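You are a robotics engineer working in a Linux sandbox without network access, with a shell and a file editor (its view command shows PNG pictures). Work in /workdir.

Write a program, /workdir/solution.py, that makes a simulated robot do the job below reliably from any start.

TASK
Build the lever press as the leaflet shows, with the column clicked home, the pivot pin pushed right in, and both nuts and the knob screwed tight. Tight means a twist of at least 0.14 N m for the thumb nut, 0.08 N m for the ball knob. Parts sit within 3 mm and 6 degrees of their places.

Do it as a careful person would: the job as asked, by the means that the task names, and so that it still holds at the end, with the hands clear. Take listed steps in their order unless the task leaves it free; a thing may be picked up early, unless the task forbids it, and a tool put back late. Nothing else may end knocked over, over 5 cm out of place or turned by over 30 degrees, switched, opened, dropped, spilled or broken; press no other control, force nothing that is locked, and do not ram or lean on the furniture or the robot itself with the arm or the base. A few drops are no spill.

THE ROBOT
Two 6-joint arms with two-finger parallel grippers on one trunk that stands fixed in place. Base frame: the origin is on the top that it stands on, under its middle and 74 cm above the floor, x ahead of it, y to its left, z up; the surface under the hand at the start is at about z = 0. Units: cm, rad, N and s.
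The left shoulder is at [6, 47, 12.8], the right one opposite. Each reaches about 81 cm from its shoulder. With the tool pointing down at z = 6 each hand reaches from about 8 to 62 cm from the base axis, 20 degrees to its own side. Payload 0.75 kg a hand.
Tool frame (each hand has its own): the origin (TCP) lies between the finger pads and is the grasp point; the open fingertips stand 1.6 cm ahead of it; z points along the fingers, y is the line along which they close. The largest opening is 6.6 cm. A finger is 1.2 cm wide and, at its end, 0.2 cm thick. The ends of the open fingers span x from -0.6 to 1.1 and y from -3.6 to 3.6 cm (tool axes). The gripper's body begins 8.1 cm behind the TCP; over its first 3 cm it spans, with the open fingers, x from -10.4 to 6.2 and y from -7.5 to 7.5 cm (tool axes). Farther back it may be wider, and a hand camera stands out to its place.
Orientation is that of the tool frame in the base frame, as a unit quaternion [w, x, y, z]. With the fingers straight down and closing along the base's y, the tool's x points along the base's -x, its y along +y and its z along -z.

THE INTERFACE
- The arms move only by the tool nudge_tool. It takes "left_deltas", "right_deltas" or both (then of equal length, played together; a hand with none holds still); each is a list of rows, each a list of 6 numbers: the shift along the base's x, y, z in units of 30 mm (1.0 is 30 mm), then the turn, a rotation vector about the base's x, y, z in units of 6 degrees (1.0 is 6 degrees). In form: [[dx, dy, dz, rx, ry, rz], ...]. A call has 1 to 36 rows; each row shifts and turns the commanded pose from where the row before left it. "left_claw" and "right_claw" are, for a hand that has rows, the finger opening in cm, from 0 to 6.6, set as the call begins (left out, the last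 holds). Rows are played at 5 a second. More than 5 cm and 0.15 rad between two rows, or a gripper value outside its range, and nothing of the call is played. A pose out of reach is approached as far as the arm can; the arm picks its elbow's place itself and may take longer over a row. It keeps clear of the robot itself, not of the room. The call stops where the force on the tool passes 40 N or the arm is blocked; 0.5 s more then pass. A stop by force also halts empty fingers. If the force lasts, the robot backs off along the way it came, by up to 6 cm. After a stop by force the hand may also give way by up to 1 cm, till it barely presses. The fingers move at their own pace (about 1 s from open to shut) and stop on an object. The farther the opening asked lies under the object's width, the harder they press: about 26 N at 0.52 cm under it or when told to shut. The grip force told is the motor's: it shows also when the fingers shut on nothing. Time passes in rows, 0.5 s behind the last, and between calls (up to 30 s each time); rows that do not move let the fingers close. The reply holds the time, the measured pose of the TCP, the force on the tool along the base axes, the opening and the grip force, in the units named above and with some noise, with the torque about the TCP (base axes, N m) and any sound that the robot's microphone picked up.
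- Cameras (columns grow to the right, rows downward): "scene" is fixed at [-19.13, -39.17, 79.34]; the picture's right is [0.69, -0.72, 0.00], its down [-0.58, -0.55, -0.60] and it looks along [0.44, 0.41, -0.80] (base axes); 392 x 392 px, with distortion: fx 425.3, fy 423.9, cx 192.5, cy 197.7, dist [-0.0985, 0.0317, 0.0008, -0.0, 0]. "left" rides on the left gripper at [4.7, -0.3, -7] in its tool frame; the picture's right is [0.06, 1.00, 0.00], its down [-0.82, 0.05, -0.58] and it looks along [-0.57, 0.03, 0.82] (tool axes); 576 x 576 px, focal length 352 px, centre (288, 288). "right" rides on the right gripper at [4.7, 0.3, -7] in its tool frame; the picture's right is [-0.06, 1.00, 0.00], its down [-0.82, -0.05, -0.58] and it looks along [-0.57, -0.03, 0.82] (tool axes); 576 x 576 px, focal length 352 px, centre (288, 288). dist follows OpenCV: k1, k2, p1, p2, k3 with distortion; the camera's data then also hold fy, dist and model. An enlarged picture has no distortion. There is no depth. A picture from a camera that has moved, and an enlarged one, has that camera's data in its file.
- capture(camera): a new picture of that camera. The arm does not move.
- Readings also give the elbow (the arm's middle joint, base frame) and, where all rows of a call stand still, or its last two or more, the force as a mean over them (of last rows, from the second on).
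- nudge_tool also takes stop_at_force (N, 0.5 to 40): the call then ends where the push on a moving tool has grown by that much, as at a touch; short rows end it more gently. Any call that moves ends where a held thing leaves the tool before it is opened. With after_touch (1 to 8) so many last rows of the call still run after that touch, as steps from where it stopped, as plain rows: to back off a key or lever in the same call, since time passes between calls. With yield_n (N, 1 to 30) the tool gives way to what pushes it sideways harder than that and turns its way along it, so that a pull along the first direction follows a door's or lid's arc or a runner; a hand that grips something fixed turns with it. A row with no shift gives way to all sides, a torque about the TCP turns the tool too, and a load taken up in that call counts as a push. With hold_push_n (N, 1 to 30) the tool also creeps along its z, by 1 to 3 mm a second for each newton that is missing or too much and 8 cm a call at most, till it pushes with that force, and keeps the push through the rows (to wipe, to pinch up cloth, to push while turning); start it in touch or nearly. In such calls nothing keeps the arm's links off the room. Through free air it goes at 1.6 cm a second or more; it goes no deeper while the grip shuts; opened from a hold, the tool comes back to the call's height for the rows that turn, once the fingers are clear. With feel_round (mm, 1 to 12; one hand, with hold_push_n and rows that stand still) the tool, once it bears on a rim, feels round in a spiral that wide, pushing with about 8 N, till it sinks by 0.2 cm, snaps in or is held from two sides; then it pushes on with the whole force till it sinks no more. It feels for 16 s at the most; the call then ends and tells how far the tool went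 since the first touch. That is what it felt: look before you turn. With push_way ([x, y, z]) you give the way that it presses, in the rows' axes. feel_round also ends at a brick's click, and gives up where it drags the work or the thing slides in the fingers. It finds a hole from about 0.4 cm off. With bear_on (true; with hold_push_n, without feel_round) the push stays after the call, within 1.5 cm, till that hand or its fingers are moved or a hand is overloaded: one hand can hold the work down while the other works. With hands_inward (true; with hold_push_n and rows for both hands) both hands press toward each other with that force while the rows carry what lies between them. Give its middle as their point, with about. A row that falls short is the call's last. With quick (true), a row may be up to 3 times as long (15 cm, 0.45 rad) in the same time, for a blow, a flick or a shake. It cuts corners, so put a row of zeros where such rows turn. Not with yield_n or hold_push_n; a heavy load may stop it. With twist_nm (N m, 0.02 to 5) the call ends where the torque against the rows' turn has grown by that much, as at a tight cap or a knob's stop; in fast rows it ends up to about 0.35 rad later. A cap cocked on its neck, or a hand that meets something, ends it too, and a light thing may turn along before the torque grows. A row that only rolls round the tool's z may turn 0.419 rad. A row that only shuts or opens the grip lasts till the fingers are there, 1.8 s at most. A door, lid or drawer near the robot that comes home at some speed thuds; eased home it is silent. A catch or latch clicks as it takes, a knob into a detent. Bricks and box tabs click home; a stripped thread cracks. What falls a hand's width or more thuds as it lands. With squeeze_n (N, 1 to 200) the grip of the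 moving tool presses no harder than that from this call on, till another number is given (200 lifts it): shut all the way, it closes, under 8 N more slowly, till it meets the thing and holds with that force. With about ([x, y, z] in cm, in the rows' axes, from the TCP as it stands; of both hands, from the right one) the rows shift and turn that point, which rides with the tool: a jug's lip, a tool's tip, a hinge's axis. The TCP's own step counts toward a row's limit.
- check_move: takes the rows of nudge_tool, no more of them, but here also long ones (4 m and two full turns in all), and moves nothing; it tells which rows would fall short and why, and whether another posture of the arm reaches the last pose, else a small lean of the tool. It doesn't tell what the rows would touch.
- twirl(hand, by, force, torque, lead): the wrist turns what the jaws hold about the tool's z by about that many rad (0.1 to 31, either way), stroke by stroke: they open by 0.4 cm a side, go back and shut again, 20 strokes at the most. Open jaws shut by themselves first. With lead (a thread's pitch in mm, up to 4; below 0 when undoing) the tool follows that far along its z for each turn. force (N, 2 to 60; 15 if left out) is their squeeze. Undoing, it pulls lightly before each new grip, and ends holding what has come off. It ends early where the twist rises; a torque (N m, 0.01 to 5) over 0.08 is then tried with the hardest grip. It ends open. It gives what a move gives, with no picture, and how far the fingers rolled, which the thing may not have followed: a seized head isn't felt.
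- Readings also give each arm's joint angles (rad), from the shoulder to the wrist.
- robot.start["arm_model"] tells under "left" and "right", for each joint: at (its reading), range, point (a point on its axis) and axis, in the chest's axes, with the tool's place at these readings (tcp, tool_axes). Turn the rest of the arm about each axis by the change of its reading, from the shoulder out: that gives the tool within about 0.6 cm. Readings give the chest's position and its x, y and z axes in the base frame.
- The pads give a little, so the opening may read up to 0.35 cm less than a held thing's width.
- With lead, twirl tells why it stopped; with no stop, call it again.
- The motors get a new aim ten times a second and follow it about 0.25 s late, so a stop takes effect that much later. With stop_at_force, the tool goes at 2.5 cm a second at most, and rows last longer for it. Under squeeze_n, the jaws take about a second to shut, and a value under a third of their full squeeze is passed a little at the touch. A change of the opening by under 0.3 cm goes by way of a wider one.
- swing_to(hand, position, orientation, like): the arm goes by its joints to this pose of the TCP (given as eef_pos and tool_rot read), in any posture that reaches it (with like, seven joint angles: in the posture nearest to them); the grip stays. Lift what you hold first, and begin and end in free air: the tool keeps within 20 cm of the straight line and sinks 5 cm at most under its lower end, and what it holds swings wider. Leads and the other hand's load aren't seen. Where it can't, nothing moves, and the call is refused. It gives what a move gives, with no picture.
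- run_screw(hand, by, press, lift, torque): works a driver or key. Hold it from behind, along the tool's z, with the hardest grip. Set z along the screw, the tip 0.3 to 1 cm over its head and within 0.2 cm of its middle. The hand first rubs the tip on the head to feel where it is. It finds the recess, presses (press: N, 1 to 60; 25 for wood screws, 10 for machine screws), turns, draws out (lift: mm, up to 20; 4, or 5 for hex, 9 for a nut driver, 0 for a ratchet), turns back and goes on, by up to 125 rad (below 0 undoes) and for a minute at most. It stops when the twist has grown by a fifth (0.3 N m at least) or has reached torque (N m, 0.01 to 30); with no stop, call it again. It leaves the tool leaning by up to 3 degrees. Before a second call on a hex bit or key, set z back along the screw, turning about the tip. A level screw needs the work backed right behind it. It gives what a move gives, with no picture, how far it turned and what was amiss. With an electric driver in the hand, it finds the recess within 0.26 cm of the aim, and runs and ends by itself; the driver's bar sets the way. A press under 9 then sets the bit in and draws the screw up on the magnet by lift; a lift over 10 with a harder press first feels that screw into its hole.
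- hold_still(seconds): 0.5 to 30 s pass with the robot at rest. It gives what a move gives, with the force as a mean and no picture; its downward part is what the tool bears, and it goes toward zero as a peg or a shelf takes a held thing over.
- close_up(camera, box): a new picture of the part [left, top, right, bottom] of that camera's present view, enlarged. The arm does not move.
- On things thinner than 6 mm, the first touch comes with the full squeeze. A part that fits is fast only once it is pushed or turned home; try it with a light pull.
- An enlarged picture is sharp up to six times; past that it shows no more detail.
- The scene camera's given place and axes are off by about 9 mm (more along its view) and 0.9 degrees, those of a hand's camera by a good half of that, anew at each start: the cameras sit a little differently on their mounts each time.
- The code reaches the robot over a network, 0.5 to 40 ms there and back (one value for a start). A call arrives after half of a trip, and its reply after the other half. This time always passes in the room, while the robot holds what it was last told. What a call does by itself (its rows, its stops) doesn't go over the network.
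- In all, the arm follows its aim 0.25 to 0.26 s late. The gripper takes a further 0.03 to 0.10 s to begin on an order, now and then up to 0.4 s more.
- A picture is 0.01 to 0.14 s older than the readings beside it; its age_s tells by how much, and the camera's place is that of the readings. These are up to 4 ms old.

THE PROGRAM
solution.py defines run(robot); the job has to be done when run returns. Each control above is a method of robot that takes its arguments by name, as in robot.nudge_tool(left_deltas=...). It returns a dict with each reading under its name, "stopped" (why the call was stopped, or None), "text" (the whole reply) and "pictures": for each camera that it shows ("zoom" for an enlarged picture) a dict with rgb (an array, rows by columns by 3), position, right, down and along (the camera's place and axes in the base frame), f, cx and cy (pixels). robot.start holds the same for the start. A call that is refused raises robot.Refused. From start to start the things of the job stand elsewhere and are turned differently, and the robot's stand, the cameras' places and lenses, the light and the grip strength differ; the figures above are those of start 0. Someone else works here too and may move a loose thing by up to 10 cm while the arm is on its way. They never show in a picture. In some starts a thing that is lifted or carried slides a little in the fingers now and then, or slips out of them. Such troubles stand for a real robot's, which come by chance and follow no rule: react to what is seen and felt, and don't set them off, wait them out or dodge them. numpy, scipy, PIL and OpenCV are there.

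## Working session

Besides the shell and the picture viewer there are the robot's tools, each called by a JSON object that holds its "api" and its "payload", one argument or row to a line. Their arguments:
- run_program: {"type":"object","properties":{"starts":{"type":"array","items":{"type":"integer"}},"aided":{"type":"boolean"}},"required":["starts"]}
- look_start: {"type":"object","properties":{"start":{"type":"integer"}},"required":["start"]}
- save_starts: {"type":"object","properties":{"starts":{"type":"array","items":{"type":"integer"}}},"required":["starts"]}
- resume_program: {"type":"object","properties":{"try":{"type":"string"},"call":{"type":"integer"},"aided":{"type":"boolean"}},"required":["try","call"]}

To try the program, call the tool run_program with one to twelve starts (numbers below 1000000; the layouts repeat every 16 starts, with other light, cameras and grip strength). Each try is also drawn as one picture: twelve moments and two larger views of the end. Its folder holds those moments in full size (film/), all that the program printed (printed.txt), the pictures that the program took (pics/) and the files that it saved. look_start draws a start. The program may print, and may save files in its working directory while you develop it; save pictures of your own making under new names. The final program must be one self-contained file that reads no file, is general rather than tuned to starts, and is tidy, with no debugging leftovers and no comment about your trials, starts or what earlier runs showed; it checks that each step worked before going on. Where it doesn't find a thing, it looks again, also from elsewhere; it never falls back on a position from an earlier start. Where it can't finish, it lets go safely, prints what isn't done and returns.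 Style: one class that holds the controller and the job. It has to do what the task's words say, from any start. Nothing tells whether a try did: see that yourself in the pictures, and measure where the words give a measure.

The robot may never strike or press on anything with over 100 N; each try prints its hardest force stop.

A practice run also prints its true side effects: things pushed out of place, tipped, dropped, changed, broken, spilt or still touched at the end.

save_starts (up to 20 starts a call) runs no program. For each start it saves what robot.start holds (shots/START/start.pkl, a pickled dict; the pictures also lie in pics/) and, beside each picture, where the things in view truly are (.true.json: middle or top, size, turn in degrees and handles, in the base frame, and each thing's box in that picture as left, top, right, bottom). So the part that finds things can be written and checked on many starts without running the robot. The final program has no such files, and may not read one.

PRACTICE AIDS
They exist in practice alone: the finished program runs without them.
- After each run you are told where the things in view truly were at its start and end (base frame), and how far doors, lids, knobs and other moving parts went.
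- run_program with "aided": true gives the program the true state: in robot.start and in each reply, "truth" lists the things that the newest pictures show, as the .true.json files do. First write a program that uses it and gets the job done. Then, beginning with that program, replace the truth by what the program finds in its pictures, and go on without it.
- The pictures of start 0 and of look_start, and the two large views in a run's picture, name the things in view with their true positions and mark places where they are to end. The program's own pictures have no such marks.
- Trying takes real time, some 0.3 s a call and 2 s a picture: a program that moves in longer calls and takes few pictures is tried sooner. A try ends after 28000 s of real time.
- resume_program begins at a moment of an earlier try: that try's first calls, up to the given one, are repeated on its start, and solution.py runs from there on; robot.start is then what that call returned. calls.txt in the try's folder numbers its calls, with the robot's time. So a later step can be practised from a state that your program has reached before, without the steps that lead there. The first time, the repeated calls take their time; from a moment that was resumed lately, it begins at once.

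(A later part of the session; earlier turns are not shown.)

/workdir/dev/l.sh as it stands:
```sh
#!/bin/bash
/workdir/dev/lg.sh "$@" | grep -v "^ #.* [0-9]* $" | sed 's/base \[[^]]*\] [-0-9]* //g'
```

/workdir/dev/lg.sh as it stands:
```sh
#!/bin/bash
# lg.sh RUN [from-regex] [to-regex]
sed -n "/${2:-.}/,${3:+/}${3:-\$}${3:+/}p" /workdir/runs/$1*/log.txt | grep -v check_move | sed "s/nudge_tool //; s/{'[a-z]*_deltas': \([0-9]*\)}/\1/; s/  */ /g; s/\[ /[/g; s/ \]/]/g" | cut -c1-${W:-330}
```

```bash
cd /workdir; cat > dev/s.sh <<'E'
#!/bin/bash
for r in "$@"; do echo "## $(basename /workdir/runs/$r*)"; /workdir/dev/l.sh $r "CHECKPOINT survey" | grep -E "${G:-MOVED|SETBACK|SLID|found|slid|stopped|thud|crack|Error|CHECKPOINT end|refused}" | cut -c1-${W:-190} | head -${N:-30}; done
E
chmod +x dev/s.sh; dev/s.sh 047 048 049 050
```

```text
## 
 MOVED nut #212..212 [38.3 -11.2 3.1] -152.0 -> [13.2 -0.1 0.7] -94.0 tilt 0 tools [14. 0. 2.] [22. -38. 27.]
 MOVED nut #212..213 [13.2 -0.1 0.7] -94.0 -> [38.3 -11.2 3.1] -152.0 tilt 0 tools [14. 0. 2.] [22. -38. 27.]
 MOVED nut #213..213 [38.3 -11.2 3.1] -152.0 -> [13.2 -0.1 0.7] -94.0 tilt 0 tools [14. 0. 2.] [22. -38. 27.]
 MOVED nut #213..214 [13.2 -0.1 0.7] -94.0 -> [38.3 -11.2 3.1] -152.0 tilt 0 tools [14. 0. 2.] [22. -38. 27.]
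 MOVED nut #214..214 [38.3 -11.2 3.1] -152.0 -> [13.2 -0.1 0.7] -94.0 tilt 0 tools [14. 0. 2.] [22. -38. 27.]
 MOVED nut #214..215 [13.2 -0.1 0.7] -94.0 -> [38.3 -11.2 3.1] -152.0 tilt 0 tools [14. 0. 7.] [22. -38. 27.]
 MOVED nut #215..215 [38.3 -11.2 3.1] -152.0 -> [13.2 -0.1 0.7] -94.0 tilt 0 tools [14. 0. 7.] [22. -38. 27.]
 MOVED nut #215..216 [13.2 -0.1 0.7] -94.0 -> [38.3 -11.2 3.1] -152.0 tilt 0 tools [14. 0. 7.] [22. -38. 27.]
 MOVED nut #216..216 [38.3 -11.2 3.1] -152.0 -> [13.2 -0.1 0.7] -94.0 tilt 0 tools [14. 0. 7.] [22. -38. 27.]
 MOVED nut #216..217 [13.2 -0.1 0.7] -94.0 -> [38.3 -11.2 3.1] -152.0 tilt 0 tools [14. 0. 7.] [22. -38. 27.]
 MOVED nut #217..217 [38.3 -11.2 3.1] -152.0 -> [13.2 -0.1 0.7] -94.0 tilt 0 tools [14. 0. 7.] [22. -38. 27.]
 MOVED nut #217..218 [13.2 -0.1 0.7] -94.0 -> [38.3 -11.2 3.1] -152.0 tilt 0 tools [22. 38. 27.] [22. -38. 27.]
 MOVED nut #218..218 [38.3 -11.2 3.1] -152.0 -> [13.2 -0.1 0.7] -94.0 tilt 0 tools [22. 38. 27.] [22. -38. 27.]
 MOVED nut #218..219 [13.2 -0.1 0.7] -94.0 -> [38.3 -11.2 3.1] -152.0 tilt 0 tools [22. 38. 27.] [22. -38. 27.]
 MOVED nut #219..219 [38.3 -11.2 3.1] -152.0 -> [13.2 -0.1 0.7] -94.0 tilt 0 tools [22. 38. 27.] [22. -38. 27.]
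 MOVED nut #219..220 [13.2 -0.1 0.7] -94.0 -> [38.3 -11.2 3.1] -152.0 tilt 0 tools [22. 38. 27.] [22. -38. 27.]
 MOVED nut #220..220 [38.3 -11.2 3.1] -152.0 -> [13.2 -0.1 0.7] -94.0 tilt 0 tools [22. 38. 27.] [22. -38. 27.]
 MOVED nut #220..221 [13.2 -0.1 0.7] -94.0 -> [38.3 -11.2 3.1] -152.0 tilt 0 tools [22. 38. 27.] [14. 0. 7.]
 MOVED nut #221..221 [38.3 -11.2 3.1] -152.0 -> [13.2 -0.1 0.7] -94.0 tilt 0 tools [22. 38. 27.] [14. 0. 7.]
 MOVED nut #221..222 [13.2 -0.1 0.7] -94.0 -> [38.3 -11.2 3.1] -152.0 tilt 0 tools [22. 38. 27.] [14. 0. 7.]
 MOVED nut #222..222 [38.3 -11.2 3.1] -152.0 -> [13.2 -0.1 0.7] -94.0 tilt 0 tools [22. 38. 27.] [14. 0. 7.]
 MOVED nut #222..223 [13.2 -0.1 0.7] -94.0 -> [38.3 -11.2 3.1] -152.0 tilt 0 tools [22. 38. 27.] [14. -0. 6.]
 MOVED nut #223..223 [38.3 -11.2 3.1] -152.0 -> [13.2 -0.1 0.7] -94.0 tilt 0 tools [22. 38. 27.] [14. -0. 6.]
 MOVED nut #223..224 [13.2 -0.1 0.7] -94.0 -> [38.3 -11.2 3.1] -152.0 tilt 0 tools [22. 38. 27.] [14. -0. 4.]
 MOVED nut #224..224 [38.3 -11.2 3.1] -152.0 -> [13.2 -0.1 0.7] -94.0 tilt 0 tools [22. 38. 27.] [14. -0. 4.]
 MOVED nut #224..225 [13.2 -0.1 0.7] -94.0 -> [38.3 -11.2 3.1] -152.0 tilt 0 tools [22. 38. 27.] [14. -0. 4.]
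 MOVED nut #225..225 [38.3 -11.2 3.1] -152.0 -> [13.2 -0.1 0.7] -94.0 tilt 0 tools [22. 38. 27.] [14. -0. 4.]
 MOVED nut #225..226 [13.2 -0.1 0.7] -94.0 -> [38.3 -11.2 3.1] -152.0 tilt 0 tools [22. 38. 27.] [15. -0. 5.]
 MOVED nut #226..226 [38.3 -11.2 3.1] -152.0 -> [13.2 -0.1 0.7] -94.0 tilt 0 tools [22. 38. 27.] [15. -0. 5.]
 MOVED nut #226..227 [13.2 -0.1 0.7] -94.0 -> [38.3 -11.2 3.1] -152.0 tilt 0 tools [22. 38. 27.] [14. -0. 4.]
## 048*
## 049*
## 050*basename: extra operand ‘/workdir/runs/047_start22’
Try 'basename --help' for more information.
sed: can't read /workdir/runs/048*/log.txt: No such file or directory
sed: can't read /workdir/runs/049*/log.txt: No such file or directory
sed: can't read /workdir/runs/050*/log.txt: No such file or directory
```

```bash
cd /workdir && wc -l src/*.py dev/common.py
```

```text
  183 src/a_geom.py
   99 src/b_kit.py
  244 src/c_vision.py
  154 src/d_arm.py
  184 src/e_control.py
  351 src/f_sight.py
  220 src/g_plan.py
  191 src/h_steps.py
   79 dev/common.py
 1705 total
```

```bash
cd /workdir && cat src/a_geom.py src/b_kit.py
```

```text
from types import SimpleNamespace

import cv2
import numpy as np
from scipy.spatial import ConvexHull
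from scipy.spatial.transform import Rotation

# A plain record that equals only itself.
Bag = type("Bag", (SimpleNamespace,), {"__eq__": object.__eq__, "__hash__": object.__hash__})

# ---------------------------------------------------------------- frames (cm, rad)

PI = np.pi
DEG = PI / 180
X, Y, Z = np.eye(3)
norm = np.linalg.norm


def rot(vector):
    return cv2.Rodrigues(np.asarray(vector, float))[0]


def rotvec(matrix):
    return Rotation.from_matrix(matrix[..., :3, :3]).as_rotvec()


def frame(position=(0, 0, 0), axes=np.eye(3)):
    pose = np.eye(4)
    pose[:3, :3], pose[:3, 3] = axes, position
    return pose


def turn(vector):
    return frame(axes=rot(vector))


def inv(pose):
    return frame(-pose[:3, 3] @ pose[:3, :3], pose[:3, :3].T)


def carry(pose, points):
    return np.asarray(points, float) @ pose[:3, :3].T + pose[:3, 3]


def step(twist):
    return frame(twist[:3], rot(twist[3:]))


def twist_of(pose):
    return np.concatenate([pose[..., :3, 3], rotvec(pose)], -1)


def adjoint(pose):
    """Takes a twist in the pose's own frame to the frame that the pose is given in."""
    axes = pose[:3, :3]
    return np.block([[axes, np.cross(np.eye(3), pose[:3, 3]) @ axes], [np.zeros((3, 3)), axes]])


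def unit(vectors):
    return vectors / np.maximum(norm(vectors, axis=-1, keepdims=True), 1e-12)


def wrap(angle, period=2 * PI):
    return (angle + period / 2) % period - period / 2


def heading(pose):
    return np.arctan2(pose[1, 0], pose[0, 0])


def swing(start, end):
    """The shortest rotation that takes one direction to another, as a vector."""
    axis = np.cross(start, end)
    return unit(axis) * np.arctan2(norm(axis), start @ end)


# ---------------------------------------------------------------- solid models

def square(x, y, *levels):
    """Corners of stacked rectangles, each given as (z, half length, half width)."""
    return np.array([(x + i * a, y + j * b, z) for z, a, b in levels for i in (-1, 1) for j in (-1, 1)])


def lathe(x, y, *levels, sides=28):
    """Corners of stacked circles, each given as (z, radius)."""
    angles = np.arange(sides) * 2 * PI / sides
    return np.array([(x + r * np.cos(a), y + r * np.sin(a), z) for z, r in levels for a in angles])


def crosswise(x, z, *levels):
    """A lathed solid along y."""
    return lathe(x, z, *levels)[:, [0, 2, 1]]


def slab(outline, half):
    """An outline in x and z, given a thickness along y."""
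    return np.array([(x, y, z) for x, z in outline for y in (-half, half)])


def block(x, y, a, b, low, high, radius=0.0):
    """A box with rounded edges."""
    core = square(x, y, (low + radius, a - radius, b - radius), (high - radius, a - radius, b - radius))
    arc = np.array([(np.cos(t), np.sin(t), 0) for t in np.radians([0, 20, 45, 70, 90])])
    rounds = np.vstack([np.roll(arc, k, 1) for k in range(3)]) * radius
    return np.unique(np.vstack([c + rounds * np.sign(c - core.mean(0)) for c in core]).round(6), axis=0)


def make_shape(solids, holes=(), spacing=0.15, ball=None, berth=0.0):
    """A union of convex solids less convex holes, with sample points along all of its edges."""
    planes, rows = [], []
    for index, corners in enumerate([*solids, *holes]):
        hull = ConvexHull(corners)
        planes.append(hull.equations[np.unique(hull.equations.round(4) + 0.0, axis=0, return_index=True)[1]])
        side = 1 if index < len(solids) else -1
        for face, others in enumerate(hull.neighbors):
            for k, other in enumerate(others):
                one, two = hull.equations[[face, other], :3]
                if other < face or one @ two > 0.9999:
                    continue
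                a, b = corners[np.delete(hull.simplices[face], k)]
                length = norm(b - a)
                middle = unit(one + two)
                crease = 1.0 if one @ two < 0.88 else 0.3 * (length > 0.5 and np.sort(abs(middle))[1] > 0.7 and one @ two < 0.95)
                if not crease and length < 0.15:
                    continue
                count = max(1, round(length / spacing))
                for t in (np.arange(count) + 0.5) / count:
                    rows.append([*a + (b - a) * t, *(b - a) / length, *one, *two, *middle * side,
                                 crease, length / count, index])
    rows = np.array(rows)
    corners = np.vstack(solids)
    shape = Bag(solids=list(solids), planes=np.vstack(planes), starts=np.cumsum([0] + [len(p) for p in planes[:-1]]),
                ball=ball, berth=berth, corners=corners[ConvexHull(corners).vertices], low=corners.min(0), high=corners.max(0))
    shape.middle, shape.radius = (shape.low + shape.high) / 2, norm(shape.high - shape.low) / 2
    across = np.cross(rows[:, 3:6], rows[:, 12:15])
    filled = sum(inside(shape, rows[:, :3] + 0.012 * (np.cos(a) * rows[:, 12:15] + np.sin(a) * across)).astype(int)
                 for a in (np.arange(24) + 0.37) * PI / 12)
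    real = (filled > 0) & (filled < 23) & ((abs(filled - 12) > 1) | (rows[:, 15] < 1))
    shape.edges = rows[real & ((rows[:, 15] == 1) | (rows[:, 17] < len(solids)))]
    skin = np.vstack([corners, rows[rows[:, 17] < len(solids), :3]])
    shape.skin = skin[np.unique((skin / (4 * spacing)).round() + 0.0, axis=0, return_index=True)[1]]
    scatter = np.random.default_rng(0).uniform(shape.low, shape.high, (400, 3))
    shape.core = scatter[inside(shape, scatter)][:80]
    return shape


def depths(shape, points):
    """How far the points lie outside each solid and hole (below zero within it)."""
    return np.maximum.reduceat(points @ shape.planes[:, :3].T + shape.planes[:, 3], shape.starts, axis=1)


def inside(shape, points):
    within, count = depths(shape, points) < 0, len(shape.solids)
    return within[:, :count].any(1) & ~within[:, count:].any(1)


def hides(shape, points, eye):
    """Whether the shape lies between each point and the eye (all in the shape's frame)."""
    span = norm(eye - points, axis=1)[:, None]
    rate = (eye - points) / span @ shape.planes[:, :3].T
    rate[abs(rate) < 1e-9] = 1e-9
    cut = -(points @ shape.planes[:, :3].T + shape.planes[:, 3]) / rate
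    enter = np.maximum(np.maximum.reduceat(np.where(rate < 0, cut, -1e9), shape.starts, axis=1), 0.04)
    leave = np.minimum(np.minimum.reduceat(np.where(rate > 0, cut, 1e9), shape.starts, axis=1), span)
    count = len(shape.solids)
    probe = np.hstack([enter[:, :count], leave[:, count:]])[:, :, None] + 0.01
    within = (probe > enter[:, None]) & (probe < leave[:, None])
    return (within[..., :count].any(2) & ~within[..., count:].any(2)).any(1)


def gaps(bodies, obstacles, far=4.0):
    """The free distance from the bodies to each obstacle; both are lists of shapes with their poses."""
    middles = np.array([carry(pose, shape.middle) for shape, pose in obstacles])
    radii, berths = np.array([(shape.radius, shape.berth) for shape, _ in obstacles]).T
    result = far + berths
    for shape, pose in bodies:
        for k in np.flatnonzero(norm(middles - carry(pose, shape.middle), axis=1) < radii + shape.radius + result):
            other, between = obstacles[k][0], inv(obstacles[k][1]) @ pose
            middle = carry(between, shape.middle)
            if norm(middle - np.clip(middle, other.low, other.high)) < shape.radius + result[k]:
                result[k] = min(result[k], depths(other, carry(between, shape.skin))[:, :len(other.solids)].min(),
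                                depths(shape, carry(inv(between), other.skin))[:, :len(shape.solids)].min())
    return result - berths


# ---------------------------------------------------------------- the kit

def bore(x, y, radius, low, high, chamfer):
    """A round hole with a chamfered mouth."""
    return [lathe(x, y, (low, radius), (high - chamfer, radius)),
            lathe(x, y, (high - chamfer, radius), (high, radius + chamfer))]


def pocket(x, a, b, low, high, chamfer):
    """A rectangular hole with a chamfered mouth."""
    return [square(x, 0, (low, a, b), (high - chamfer, a, b)),
            square(x, 0, (high - chamfer, a, b), (high, a + chamfer, b + chamfer))]


def pin_hole(x, z, half):
    """A hole along y, chamfered at both ends."""
    return [crosswise(x, z, (0.1 - half, 0.415), (half - 0.1, 0.415)),
            *(crosswise(x, z, (s * (half - 0.1), 0.415), (s * half, 0.515)) for s in (-1, 1))]


SHAPES = {
    "base": make_shape(
        [block(0, 0, 9.5, 4.8, 0, 1.4, 0.3), block(-6, 0, 2.2, 2.2, 1.25, 3.8, 0.13), block(6.45, 0, 0.8, 3.6, 1.3, 2.75, 0.1),
         *(lathe(0.5, y, (1.2, 0.29), (3.6, 0.29), (3.7, 0.2)) for y in (-3.2, 3.2))],
        pocket(-6, 1.22, 1.22, 1.4, 3.8, 0.16) + pocket(6.45, 0.27, 2.83, 1.4, 2.75, 0.13), 0.25),
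    "plate": make_shape([block(0, 0, 2, 4.4, 0, 1)],
                        pocket(0, 1.13, 1.83, 0, 1, 0.1) + bore(0, -3.2, 0.34, 0, 1, 0.1) + bore(0, 3.2, 0.34, 0, 1, 0.1)),
    "nut": make_shape([lathe(0, 0, (0.4, 1.1), (1.3, 1.1), (1.4, 1.06)), lathe(0, 0, (0, 0.7), (0.4, 0.7))],
                      bore(0, 0, 0.34, 0, 1.4, 0.08)),
    "nest": make_shape([square(0, 0, (0, 1.04, 1.74), (0.06, 1.1, 1.8), (2.33, 1.1, 1.8))],
                       pocket(0, 0.34, 1.35, 1.2, 2.33, 0.06)),
    "guard": make_shape([square(0, 0, (0, 0.24, 2.8), (5.6, 0.24, 2.8), (6, 0.24, 2.4))]),
    "column": make_shape([square(0, 0, (0, 1.15, 1.15), (0.05, 1.2, 1.2), (9, 1.2, 1.2)),
                          square(0, 0, (9, 0.8, 0.8), (11.08, 0.8, 0.8), (11.23, 0.66, 0.66))]),
    "head": make_shape(
        [block(3.25, 0, 5.05, 1.7, 0, 2.4, 0.08), block(2.7, 0, 1.1, 0.635, 2.4, 6.8),
         *(block(2.7, y, 1.1, 0.3825, 2.3, 8.8, 0.1) for y in (-1.0175, 1.0175))],
        [block(0, 0, 0.825, 0.825, 0, 2.4)] + bore(6.5, 0, 0.925, 0, 2.4, 0.12) + pin_hole(2.7, 7.6, 1.4), 0.2),
    "bush": make_shape([lathe(0, 0, (0, 0.83), (0.07, 0.9), (2.4, 0.9)), lathe(0, 0, (2.4, 1.3), (3.2, 1.3)),
                        lathe(0, 0, (3.2, 0.645), (3.7, 0.645))], bore(0, 0, 0.54, 0, 3.7, 0.08)),
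    "spring": make_shape([lathe(0, 0, (0.21, 0.98), (1.99, 0.98))], [lathe(0, 0, (0.21, 0.745), (1.99, 0.745))]),
    "ram": make_shape([lathe(0, 0, (0, 0.4), (0.1, 0.5), (8.6, 0.5)), lathe(0, 0, (8.6, 1.1), (9.6, 1.1))]),
    "lever": make_shape(
        [slab([(-2.2, 0), (-1.23, 0), (-1.13, 0.1), (-1.13, 2), (-2.2, 2)], 0.6), block(0, 0, 1.13, 0.6, 0.4, 2),
         slab([(1.13, 0.1), (1.23, 0), (5.3, 0), (10.8, 1.1), (10.8, 2), (1.13, 2)], 0.6),
         lathe(9.95, 0, (2, 0.39), (3.1, 0.39), (3.2, 0.3))], pin_hole(0, 1.2, 0.6)),
    "pin": make_shape([lathe(0, 0, (-1.8, 1), (0, 1), sides=6)[:, [0, 2, 1]],
                       crosswise(0, 0, (0, 0.4), (2.88, 0.4), (3.1, 0.25))]),
    "knob": make_shape([lathe(0, 0, *((1.22 + 1.5 * np.sin(a), 1.5 * np.cos(a)) for a in np.linspace(-0.95, 1.45, 9)), sides=16)],
                       ball=(1.22 * Z, 1.47)),
    "holder": make_shape([block(-2.6, 0, 2.2, 3.6, 0, 3), block(2.2, 0, 2.6, 3.6, 0, 1.58)],
                         [lathe(-2.6, 0, (0.4, 0.65), (3, 0.65)), block(2.6, 0, 0.4, 2.97, 0.4, 1.58)], 0.25),
    "leaflet": make_shape([slab([(-9.65, 0.2), (4.5, 26.5), (4.8, 26.35), (-9.35, 0.05)], 21)], spacing=0.5, berth=1.5),
}
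SHAPES["spring"].corners = lathe(0, 0, (0, 1), (2.2, 1))  # It rests on its wire ends, beyond the rims that show.


def grip(point, across, width, tilt=0, lifts=True):
    """Where the pads meet a part, the line along which they close (None for any), the tool's best tilt,
    and whether the part can be lifted so or only slid along."""
    return Bag(point=np.array(point, float), across=across, width=width, tilt=tilt * DEG, lifts=lifts)


def kind(colour, turns, grips=(), host=None, places=(), depth=0.0, way=-Z, camera=None, rests=(-Z,)):
    """A part: its turns of symmetry (0 if round), its places on its host, how deep and which way it goes in,
    the side of the host from which that is best watched, and the directions in which it can lie on the table."""
    return Bag(colour=colour, turns=turns, grips=grips, host=host, places=[frame(p) for p in places],
               depth=depth, way=way, camera=camera, rests=rests)


KINDS = {
    "base": kind("green", 1, [grip((-6, 0, 2.3), X, 4.4, lifts=False)]),
    "plate": kind("dark", 2, [grip((0, y, 0.8), X, 4, lifts=y == 0) for y in (0, 3, -3)], "base", [(0.5, 0, 1.4)], 2.3),
    "nut": kind("steel", 0, [grip((0, 0, 0.9), None, 2.2)], "plate", [(0, -3.2, 1), (0, 3.2, 1)], 1.3),
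    "nest": kind("yellow", 2, [grip((0, 0, 1.95), X, 2.2), grip((0, 0, 1.95), Y, 3.6)], "plate", [(0, 0, 0)], 1.0),
    "guard": kind("yellow", 2, [grip((0, 0, 5), X, 0.5)], "base", [(6.45, 0, 1.4)], 1.4),
    "column": kind("steel", 4, [grip((0, 0, 10.2), X, 1.6)], "base", [(-6, 0, 1.4)], 2.4, camera=-X),
    "head": kind("green", 1, [grip((2.7, 0, 7.4), Y, 2.8)], "column", [(0, 0, 9)], 2.25, camera=-X),
    "bush": kind("yellow", 0, [grip((0, 0, 3.1), None, 2.6)], "head", [(6.5, 0, 0)], 2.4, camera=X),
    "spring": kind("blue", 0, [grip((0, 0, 1.4), None, 2)], "head", [(6.5, 0, 3.2)], 0.5, camera=X),
    "ram": kind("steel", 0, [grip((0, 0, 9.2), None, 2.2)], "head", [(6.5, 0, -3.2)], 8.6, camera=X),
    "lever": kind("red", 1, [grip((3.5, 0, 1.2), Y, 1.2)], "head", [(2.7, 0, 6.4)], 2.0, camera=-X),
    "pin": kind("steel", 1, [grip((0, -1.1, 0.05), X, 2, 15)], "head", [(2.7, -1.4, 7.6)], 3.1, way=Y, camera=-Y),
    "knob": kind("dark", 0, [grip((0, 0, 1.25), None, 2.9)], "lever", [(9.95, 0, 2)], 1.2, camera=X),
    "holder": kind("wood", 1),
    "leaflet": kind("steel", 1),
}
PLAINEST_FIRST = "base leaflet head lever holder ram guard spring nest bush knob plate column pin nut".split()
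AHEAD = frame((0.28, 0, 0.2), rot(Y * 4 * DEG))
TWISTS = {"nut": 0.14, "knob": 0.08}
IN_HOLDER = {"ram": frame((-2.6, 0, 0.4)), "guard": frame((2.6, 0, 0.4))}


def resting(shape, down, yaw, place):
    """The pose of a shape that lies on the table with its middle over that place."""
    axes = rot(Z * yaw) @ (rot(X * PI) if down[2] > 0.99 else rot(swing(down, -Z)))
    return frame([*(place[:2] - (axes @ shape.middle)[:2]), -(shape.corners @ axes[2]).min()], axes)
```

```bash
cd /workdir && cat src/d_arm.py src/e_control.py
```

```text
# ---------------------------------------------------------------- the robot's body and kinematics

UPPER, FORE, HAND, CRANK = np.hypot(30, 5.95), 30.0, 19.99, np.arctan2(5.95, 30)
LOWEST = np.array([-2.9, -1.6, 0.62, -2.8, 0.3, -2.95])
HIGHEST = np.array([2.9, 1.15, 2.9, 2.8, 2.12, 2.95])
MIDDLE = np.array([0.9, 0.1, 1.5, 0, 1.5, 0])
PACE = np.array([0.06, 0.05, 0.07, 0.09, 0.09, 0.11])
ARM_SPREAD = np.array([0.008, 0.008, 0.008, 0.04, 0.04, 0.04, *[0.006] * 6, 0.4, 0.25, 0.3, 0.005, 0.005])
MOUNT_SPREAD = np.array([0.35, 0.35, 0.5, 0.006, 0.006, 0.006])
SLACK = np.array([0.06, 0.06, 0.06, 0.003, 0.003, 0.003])
HOLD_SPREAD = np.array([0.1, 0.03, 0.1, 0.012, 0.03, 0.012])
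FOLLOW_SPREAD = np.array([0.06, 0.06, 0.06, 0.005, 0.005, 0.008])
STIFFNESS = np.array([120, 130, 550, 60, 150, 30]) * 145
PAD = np.array([0.3, 0, 1.0])

FINGERS = [make_shape([np.array([(x, s * y, z) for z, xs, ys in [(1.6, (-0.1, 0.89), (0, 0.18)), (-5, (-2.45, 2.26), (0.644, 2.91))]
                                 for x in xs for y in ys])], spacing=0.2) for s in (-1, 1)]
CARRIAGE = make_shape([block(0.2, 0, 3.2, 1.6, -8.2, -5)], spacing=0.4)
PALM = make_shape([block(0, 0, 2.5, 7.6, -10.5, -8.1), block(4.5, 0, 1.9, 2.2, -12, -6.6),
                   block(-6.8, 0, 5, 3.2, -15, -9.5), block(0, 0, 4, 4, -24, -10)], spacing=0.4)
LINK = make_shape([block(0, 0, 4.5, 4.5, -3, 32)], spacing=0.8)
FOOT = make_shape([lathe(0, 0, (0, 11), (1.2, 11), sides=12), lathe(0, 0, (0, 7.6), (17, 7.6), sides=12),
                   block(-10.5, 0, 9, 4, 0, 5.2)], spacing=0.6)
POST = make_shape([lathe(0, 0, (0, 5.6), (4.2, 5.6), (8, 4), (11.5, 3), sides=12),
                   np.vstack([lathe(0, 0, (11, 2.3), sides=8), lathe(-20, 0, (55, 2.5), sides=8)])], spacing=0.5)
TABLE = make_shape([block(27.5, 0, 44.5, 60, -10, 0)], spacing=10)
WORKTOP = Bag(solids=[square(30, 0, (0, 40, 60))])


def links(arm, joints):
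    """Frames of the upper arm, the forearm and the tool, and the joints' axes."""
    waist = rot(Z * arm.side * joints[0])
    upper = frame(arm.shoulder, waist @ rot(Y * (joints[1] + CRANK)))
    fore = frame(carry(upper, Z * UPPER), waist @ rot(Y * (joints[1] + joints[2])))
    rolled = fore[:3, :3] @ rot(Z * arm.side * joints[3])
    hand = rolled @ rot(Y * joints[4]) @ rot(Z * arm.side * joints[5])
    tool = frame(carry(fore, Z * FORE) + hand[:, 2] * HAND, hand)
    axes = [arm.side * Z, waist[:, 1], waist[:, 1], arm.side * rolled[:, 2], rolled[:, 1], arm.side * hand[:, 2]]
    return upper, fore, tool, np.array(axes)


def forward(arm, joints):
    return links(arm, joints)[2]


def jacobian(arm, joints):
    """The tool's twist, in its own axes, for a turn of each joint."""
    _, fore, tool, axes = links(arm, joints)
    pivots = np.array([arm.shoulder] * 2 + [fore[:3, 3]] + [carry(fore, Z * FORE)] * 3)
    return np.hstack([np.cross(axes, tool[:3, 3] - pivots) @ tool[:3, :3], axes @ tool[:3, :3]]).T


def backward(arm, tool):
    """Joint angles for a tool pose, with the elbow up."""
    wrist = carry(tool, -Z * HAND) - arm.shoulder
    bend = np.arccos(np.clip((wrist @ wrist - UPPER ** 2 - FORE ** 2) / (2 * UPPER * FORE), -1, 1))
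    waist = np.arctan2(wrist[1], wrist[0])
    lean = np.arctan2(norm(wrist[:2]), wrist[2]) - np.arctan2(FORE * np.sin(bend), UPPER + FORE * np.cos(bend))
    hand = (rot(Z * waist) @ rot(Y * (lean + bend))).T @ tool[:3, :3]
    return np.array([arm.side * waist, lean - CRANK, bend + CRANK, arm.side * np.arctan2(hand[1, 2], hand[0, 2]),
                     np.arccos(np.clip(hand[2, 2], -1, 1)), arm.side * np.arctan2(hand[2, 1], -hand[2, 0])])


def stand(arm):
    """How the arm's foot is truly shifted and tilted. The errors are joint offsets, joint gains, shift and tilt."""
    return frame(arm.shoulder + arm.errors[12:15], rot([*arm.errors[15:17], 0])) @ frame(-arm.shoulder)


def true_joints(arm, joints):
    return joints + arm.errors[:6] + arm.errors[6:12] * (joints - MIDDLE)


def tool_at(arm, joints):
    """Where the tool truly is at these joint readings."""
    return stand(arm) @ forward(arm, true_joints(arm, joints))


def joints_for(arm, tool):
    """The joint readings that truly bring the tool to this pose."""
    return (backward(arm, inv(stand(arm)) @ tool) - arm.errors[:6] + arm.errors[6:12] * MIDDLE) / (1 + arm.errors[6:12])


def eye_jacobian(arm, joints):
    """The camera's twist, in its own axes, for a change of each error of the arm and of the mount."""
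    turning = adjoint(inv(arm.mount)) @ jacobian(arm, true_joints(arm, joints))
    footing = adjoint(inv(tool_at(arm, joints) @ arm.mount) @ frame(arm.shoulder))[:, :5]
    return np.hstack([turning, turning * (joints - MIDDLE), footing, np.eye(6)])


def in_range(joints):
    return bool(np.all((joints > LOWEST) & (joints < HIGHEST)))


def strain(joints):
    """How near the joints come to their limits, in one posture or several."""
    return np.exp(-np.minimum(joints - LOWEST, HIGHEST - joints).reshape(-1, 6).min(0) / 0.15).sum()


def finger_bodies(tool, opening):
    return [(finger, tool @ frame(Y * side * opening / 2)) for finger, side in zip(FINGERS, (-1, 1))]


def hand_bodies(tool, opening):
    return [*finger_bodies(tool, opening), (PALM, tool),
            *((CARRIAGE, tool @ frame(Y * side * (opening / 2 + 1.6))) for side in (-1, 1))]


def arm_bodies(arm, joints):
    tool = tool_at(arm, joints)
    load = [(arm.load.shape, tool @ arm.hold)] if arm.load else []
    return [*hand_bodies(tool, arm.opening), (LINK, links(arm, joints)[1]), *load]


def polar_pose(arm, bearing, reach, height, lean=0, roll=0, bank=0):
    """A tool pose given round the shoulder; the angles are in degrees and the bearing grows toward the other arm."""
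    outward = turn(Z * arm.side * bearing * DEG)
    attitude = turn(X * bank * DEG) @ turn(Y * (180 - lean) * DEG) @ turn(Z * arm.side * roll * DEG)
    return frame(arm.shoulder * [1, 1, 0]) @ outward @ frame([reach, 0, height]) @ attitude


def drawn_in(arm, tool, height, reach):
    """Joint angles for the tool raised to that height and drawn within that reach, or nearer if it must be."""
    outward = (tool[:3, 3] - arm.shoulder) * [1, 1, 0]
    for radius in np.arange(min(reach, norm(outward)), 0, -1.0):
        joints = joints_for(arm, frame(unit(outward) * radius - outward + Z * max(height - tool[2, 3], 0)) @ tool)
        if joints[2] > LOWEST[2]:
            break
    return np.clip(joints, LOWEST, HIGHEST)


def joint_line(start, end, pace=1.0):
    count = int(np.max(abs(end - start) / PACE) / pace) + 1
    return list(np.linspace(start, end, count + 1)[1:])


def straight_line(arm, start, end, stride=1.2):
    """Joint angles along a straight move of the tool, about `stride` cm apart."""
    change = twist_of(inv(start) @ end)
    count = int(max(norm(change[:3]), 15 * norm(change[3:])) / stride) + 1
    return [joints_for(arm, start @ step(change * (k + 1) / count)) for k in range(count)]


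def row_between(start, end):
    return np.array([*(end[:3, 3] - start[:3, 3]) / 3, *rotvec(end @ inv(start)) / (6 * DEG)])


def servo_lead(joints, sense):
    """How far each motor's aim must lie from its joint, against weight and friction, when moving in that sense."""
    reach = UPPER * np.sin(joints[1] + CRANK) + FORE * np.sin(joints[1] + joints[2])
    weight = np.array([0, -0.63 * (reach - 8.5), -7, 0, 0, 0])
    friction = np.array([2, 4 + 0.28 * reach, 2, 2.5, 3, 1.5])
    return (weight + friction * sense) / 1000


# ---------------------------------------------------------------- the controller and the job

SEATED = 0.16
PARK = (30, 19, 27, -5)
SURVEY = [(62, 37, 25), (68, 38, 24, -5, -95), (64, 38, 24, 10, 95), (86, 29, 27, 0, -20), (125, 19, 27, -5),
          (95, 19, 27, -5), (65, 19, 27, -5), (42, 35, 26, 5, 15), (14, 36, 26, 5, -15), (0, 19, 27, -5), PARK]


class Setback(Exception):
    """A step did not work out and may be tried again."""


class PressBuilder:
    def __init__(self, robot):
        self.robot, self.clicked = robot, False
        start = robot.start
        self.arms = [Bag(name=name, side=side, shoulder=np.add(start["arm_model"][name]["point"][1], start["chest position"]),
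                         errors=np.zeros(17), sense=np.zeros(6), bias=np.zeros(6), drag=np.zeros(6), load=None, claw=6.6, exit=0 * Z)
                     for name, side in (("left", -1), ("right", 1))]
        self.read(start)
        for arm in self.arms:
            arm.goal, arm.aim = arm.joints, forward(arm, arm.joints)
            picture = start["pictures"][arm.name]
            axes = rot(rotvec(np.column_stack([picture[key] for key in ("right", "down", "along")])))
            arm.mount = inv(arm.aim) @ frame(picture["position"], axes)
            arm.lens = lens_of(picture)
        self.things = [Bag(name=name, kind=entry, shape=SHAPES[name], seat=seat, pose=None, down=-Z, host=None,
                           lost=False, done=False, gap=np.inf, turned=0.0, tried=[])
                       for name, entry in KINDS.items() for seat in entry.places or [None]]
        self.body = [(POST, frame())] + [(FOOT, frame(arm.shoulder * [1, 1, 0])) for arm in self.arms]
        self.named = {thing.name: thing for thing in self.things}

    # ------------------------------------------------------------ moving the joints

    def ask(self, control, **arguments):
        """Calls the robot and listens for the column's catch."""
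        reply = getattr(self.robot, control)(**arguments)
        self.clicked |= any(sound in reply["text"].partition("heard")[2] for sound in ("snap", "click"))
        return reply

    def read(self, reply):
        """Takes in the readings; the TCP's place refines the coarser joint angles."""
        self.reply = reply
        for arm in self.arms:
            coarse = np.delete(reply[f"{arm.name}_joint angles"], 2)
            tool = forward(arm, coarse)
            lever = tool[:3, :3] @ jacobian(arm, coarse)[:3]
            miss = reply[f"{arm.name}_eef_pos"] - tool[:3, 3]
            arm.joints = coarse + lever.T @ np.linalg.solve(lever @ lever.T + 300 * np.eye(3), miss)
            arm.opening = reply[f"{arm.name}_width"]
            arm.tool = tool_at(arm, arm.joints)

    def play(self, arm, orders):
        """Sends the motors' aims as rows. Tells whether all of them were played."""
        rows = []
        for order in orders:
            aim, pieces = forward(arm, order), 2
            while pieces > 1:
                row = row_between(arm.aim, aim)
                rolling = max(norm(row[:3]), norm(np.cross(row[3:], aim[:3, 2]))) < 0.03
                pieces = int(max(norm(row[:3]), norm(row[3:])) / (3.9 if rolling else 1.4)) + 1
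                row = (row / pieces).round(2)
                rows.append(row.tolist())
                arm.aim = frame(arm.aim[:3, 3] + 3 * row[:3], rot(row[3:] * 6 * DEG) @ arm.aim[:3, :3])
        for first in range(0, len(rows), 36):
            self.read(self.ask("nudge_tool", **{f"{arm.name}_deltas": rows[first:first + 36], f"{arm.name}_claw": arm.claw}))
            if self.reply["stopped"]:
                lost = "left the tool" in self.reply["stopped"]
                arm.goal, arm.aim = arm.joints, forward(arm, arm.joints + servo_lead(arm.joints, 0) + arm.bias)
                self.aim_at(arm, arm.joints)
                if lost and arm.load:
                    raise Setback(f"the {arm.load.name} slipped out of the fingers")
                return False
        return True

    def aim_at(self, arm, joints):
        """Goes a short way by the joints, which lands more exactly than rows do and sets the motors' aim anew."""
        sense = np.clip((joints - arm.goal) / 0.004, -1, 1)
        aim = forward(arm, joints + servo_lead(joints, sense) + arm.bias + arm.drag * sense)
        quaternion = np.roll(Rotation.from_matrix(aim[:3, :3]).as_quat(), 1)
        try:
            self.read(self.ask("swing_to", hand=arm.name, position=aim[:3, 3].tolist(), orientation=quaternion.tolist(),
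                               like=np.insert(joints, 2, 0).tolist()))
        except self.robot.Refused as why:
            self.note("refused", why)
            return False
        arm.goal, arm.sense, arm.aim = joints, sense, aim
        return True

    def allowed(self, arm, path, alone=False):
        """Whether the robot would let the arm follow these joint angles, now or once the other arm has left it alone."""
        poses = [arm.aim] + [forward(arm, joints) for joints in path[::-(len(path) // 30 + 1)][::-1]]
        try:
            reply = self.ask("check_move", **{f"{arm.name}_deltas": [row_between(*two).tolist() for two in zip(poses, poses[1:])]})
        except self.robot.Refused:
            return False
        return "fall short" not in reply["text"] or alone and "other arm" in reply["text"]

    def drive(self, arm, path, free=True, force=(0, 0, 0)):
        """Follows joint angles, leading each motor by its sag and friction; in free air it learns these."""
        orders, stroke = [], np.ptp([arm.goal, *path], axis=0)
        for joints, push in zip(path, np.broadcast_to(force, (len(path), 3))):
            arm.goal, arm.sense = joints, np.clip(arm.sense + (joints - arm.goal) / 0.004, -1, 1)
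            press = push @ arm.tool[:3, :3] @ jacobian(arm, joints)[:3] / STIFFNESS
            orders.append(joints + servo_lead(joints, arm.sense) + arm.bias + arm.drag * arm.sense + press)
        if not self.play(arm, orders + orders[-1:]) and free:
            raise Setback(f"the {arm.name} arm was stopped on its way")
        if free:
            miss = np.clip(arm.goal - arm.joints, -0.03, 0.03) * (stroke > 0.009)
            arm.bias = arm.bias + 0.5 * miss
            arm.drag = np.clip(arm.drag + 0.2 * miss * arm.sense, -0.004, 0.008)

    def settle(self, arm, goal, point=PAD, within=(0.06, 0.15), back=Z, tries=8):
        """Brings a point of the tool within (sideways, upright) cm of its goal. The joints stick, so each try
        draws back and comes in afresh from the same side, with what the last one taught."""
        start, end = joints_for(arm, frame(0.9 * back) @ goal), joints_for(arm, goal)
        away = start - np.where(end - start > -0.002, 0.016, -0.016) * [1, 0.5, 1, 1, 1, 1]
        for count in range(tries):
            miss, twist = carry(goal, point) - carry(arm.tool, point), rotvec(inv(goal) @ arm.tool)
            if max(norm(miss[:2]) / within[0], abs(miss[2]) / within[1], norm(twist) / 0.013) < 1 + 0.15 * count:
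                return
            self.drive(arm, [start, away], free=False)
            if not self.aim_at(arm, end):
                self.drive(arm, joint_line(arm.goal, end, 0.2), free=False)
            arm.bias = arm.bias + (0.4 if count else 0.7) * np.clip(end - arm.joints, -0.015, 0.015)

    def glide(self, arm, goal, stride=0.8, free=True):
        """Moves the tool in a straight line."""
        self.drive(arm, straight_line(arm, tool_at(arm, arm.goal), goal, stride), free)

    def wiggle(self, arm, goal, way, push, sway=3.0, roll=0.02):
        """Pushes toward a pose with about that force (N), swaying and rolling a little so that nothing sticks."""
        joints, angles = joints_for(arm, goal), np.arange(16) * PI / 3
        size = np.minimum(np.minimum(angles + 1, angles[::-1]) / 3, 1)
        circle = np.column_stack([np.cos(angles), np.sin(angles), 0 * angles]) * size[:, None] @ rot(swing(Z, way + 1e-6)).T
        arm.goal, arm.sense = joints, np.zeros(6)
        self.drive(arm, joints + np.outer(roll * size * np.sin(1.5 * angles), np.eye(6)[5]), free=False, force=sway * circle + push * way)

    def spin(self, arm, tool, roll):
        """Rolls the wrist to that angle, clockwise from behind, with the tool at that place. Gives the twist
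        (N m) that the wrist then bears, from its torque and from how far it trails."""
        joints, start, end = joints_for(arm, tool), arm.goal[5], arm.side * roll
        path = [np.append(joints[:5], angle) for angle in np.linspace(start, end, int(abs(end - start) / 0.35) + 2)]
        arm.goal, arm.sense = path[0], np.zeros(6)
        self.drive(arm, path, free=False)
        torque = -np.dot(self.reply[f"{arm.name}_ft_torque"], arm.tool[:3, 2]) - 0.06
        return (torque + 14 * arm.side * (end - arm.joints[5])) / 2

    def set_claw(self, arm, opening, rows=4):
        arm.claw = float(min(opening, 6.6))
        self.read(self.ask("nudge_tool", **{f"{arm.name}_deltas": [[0] * 6] * rows, f"{arm.name}_claw": arm.claw}))

    def travel(self, arm, goal):
        """Goes to a tool pose by the shortest of several ways, over or round things, that keeps clear of them."""
        other, end = self.arms[arm is self.arms[0]], joints_for(arm, goal)
        obstacles = self.scenery() + [(TABLE, frame())] + arm_bodies(other, other.joints)
        need = np.minimum(*(gaps(arm_bodies(arm, joints), obstacles, 3.0) for joints in (arm.joints, end))) - 0.3
        paths = []
        for height, reach in [(h, r) for r in (70, 36, 24) for h in (0, 10, 15, 20, 25, 29, 33)]:
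            stops = [arm.goal, *(drawn_in(arm, tool, height, r) for tool, r in
                                 ((arm.tool, 70), (arm.tool, reach), (goal, reach), (goal, 70))), end]
            paths.append([joints for a, b in zip(stops, stops[1:]) for joints in joint_line(a, b)])
        best = Bag(room=-1.5, path=None)
        for path in sorted(paths, key=len):
            room = 0.0
            for joints in path:
                left = gaps(arm_bodies(arm, joints), obstacles, 3.0)
                room = min(room, np.where(left < np.minimum(need, 0.8), -9, left - need).min())
                if room <= best.room:
                    break
            if room > best.room and self.allowed(arm, path):
                best = Bag(room=room, path=path)
                if room == 0:
                    break
        if best.path is None:
            raise Setback(f"the {arm.name} arm has no clear way")
        self.drive(arm, best.path)

    def park(self, arm):
        goal = polar_pose(arm, *PARK)
        if norm(arm.tool[:3, 3] - goal[:3, 3]) > 5:
            self.travel(arm, goal)
```

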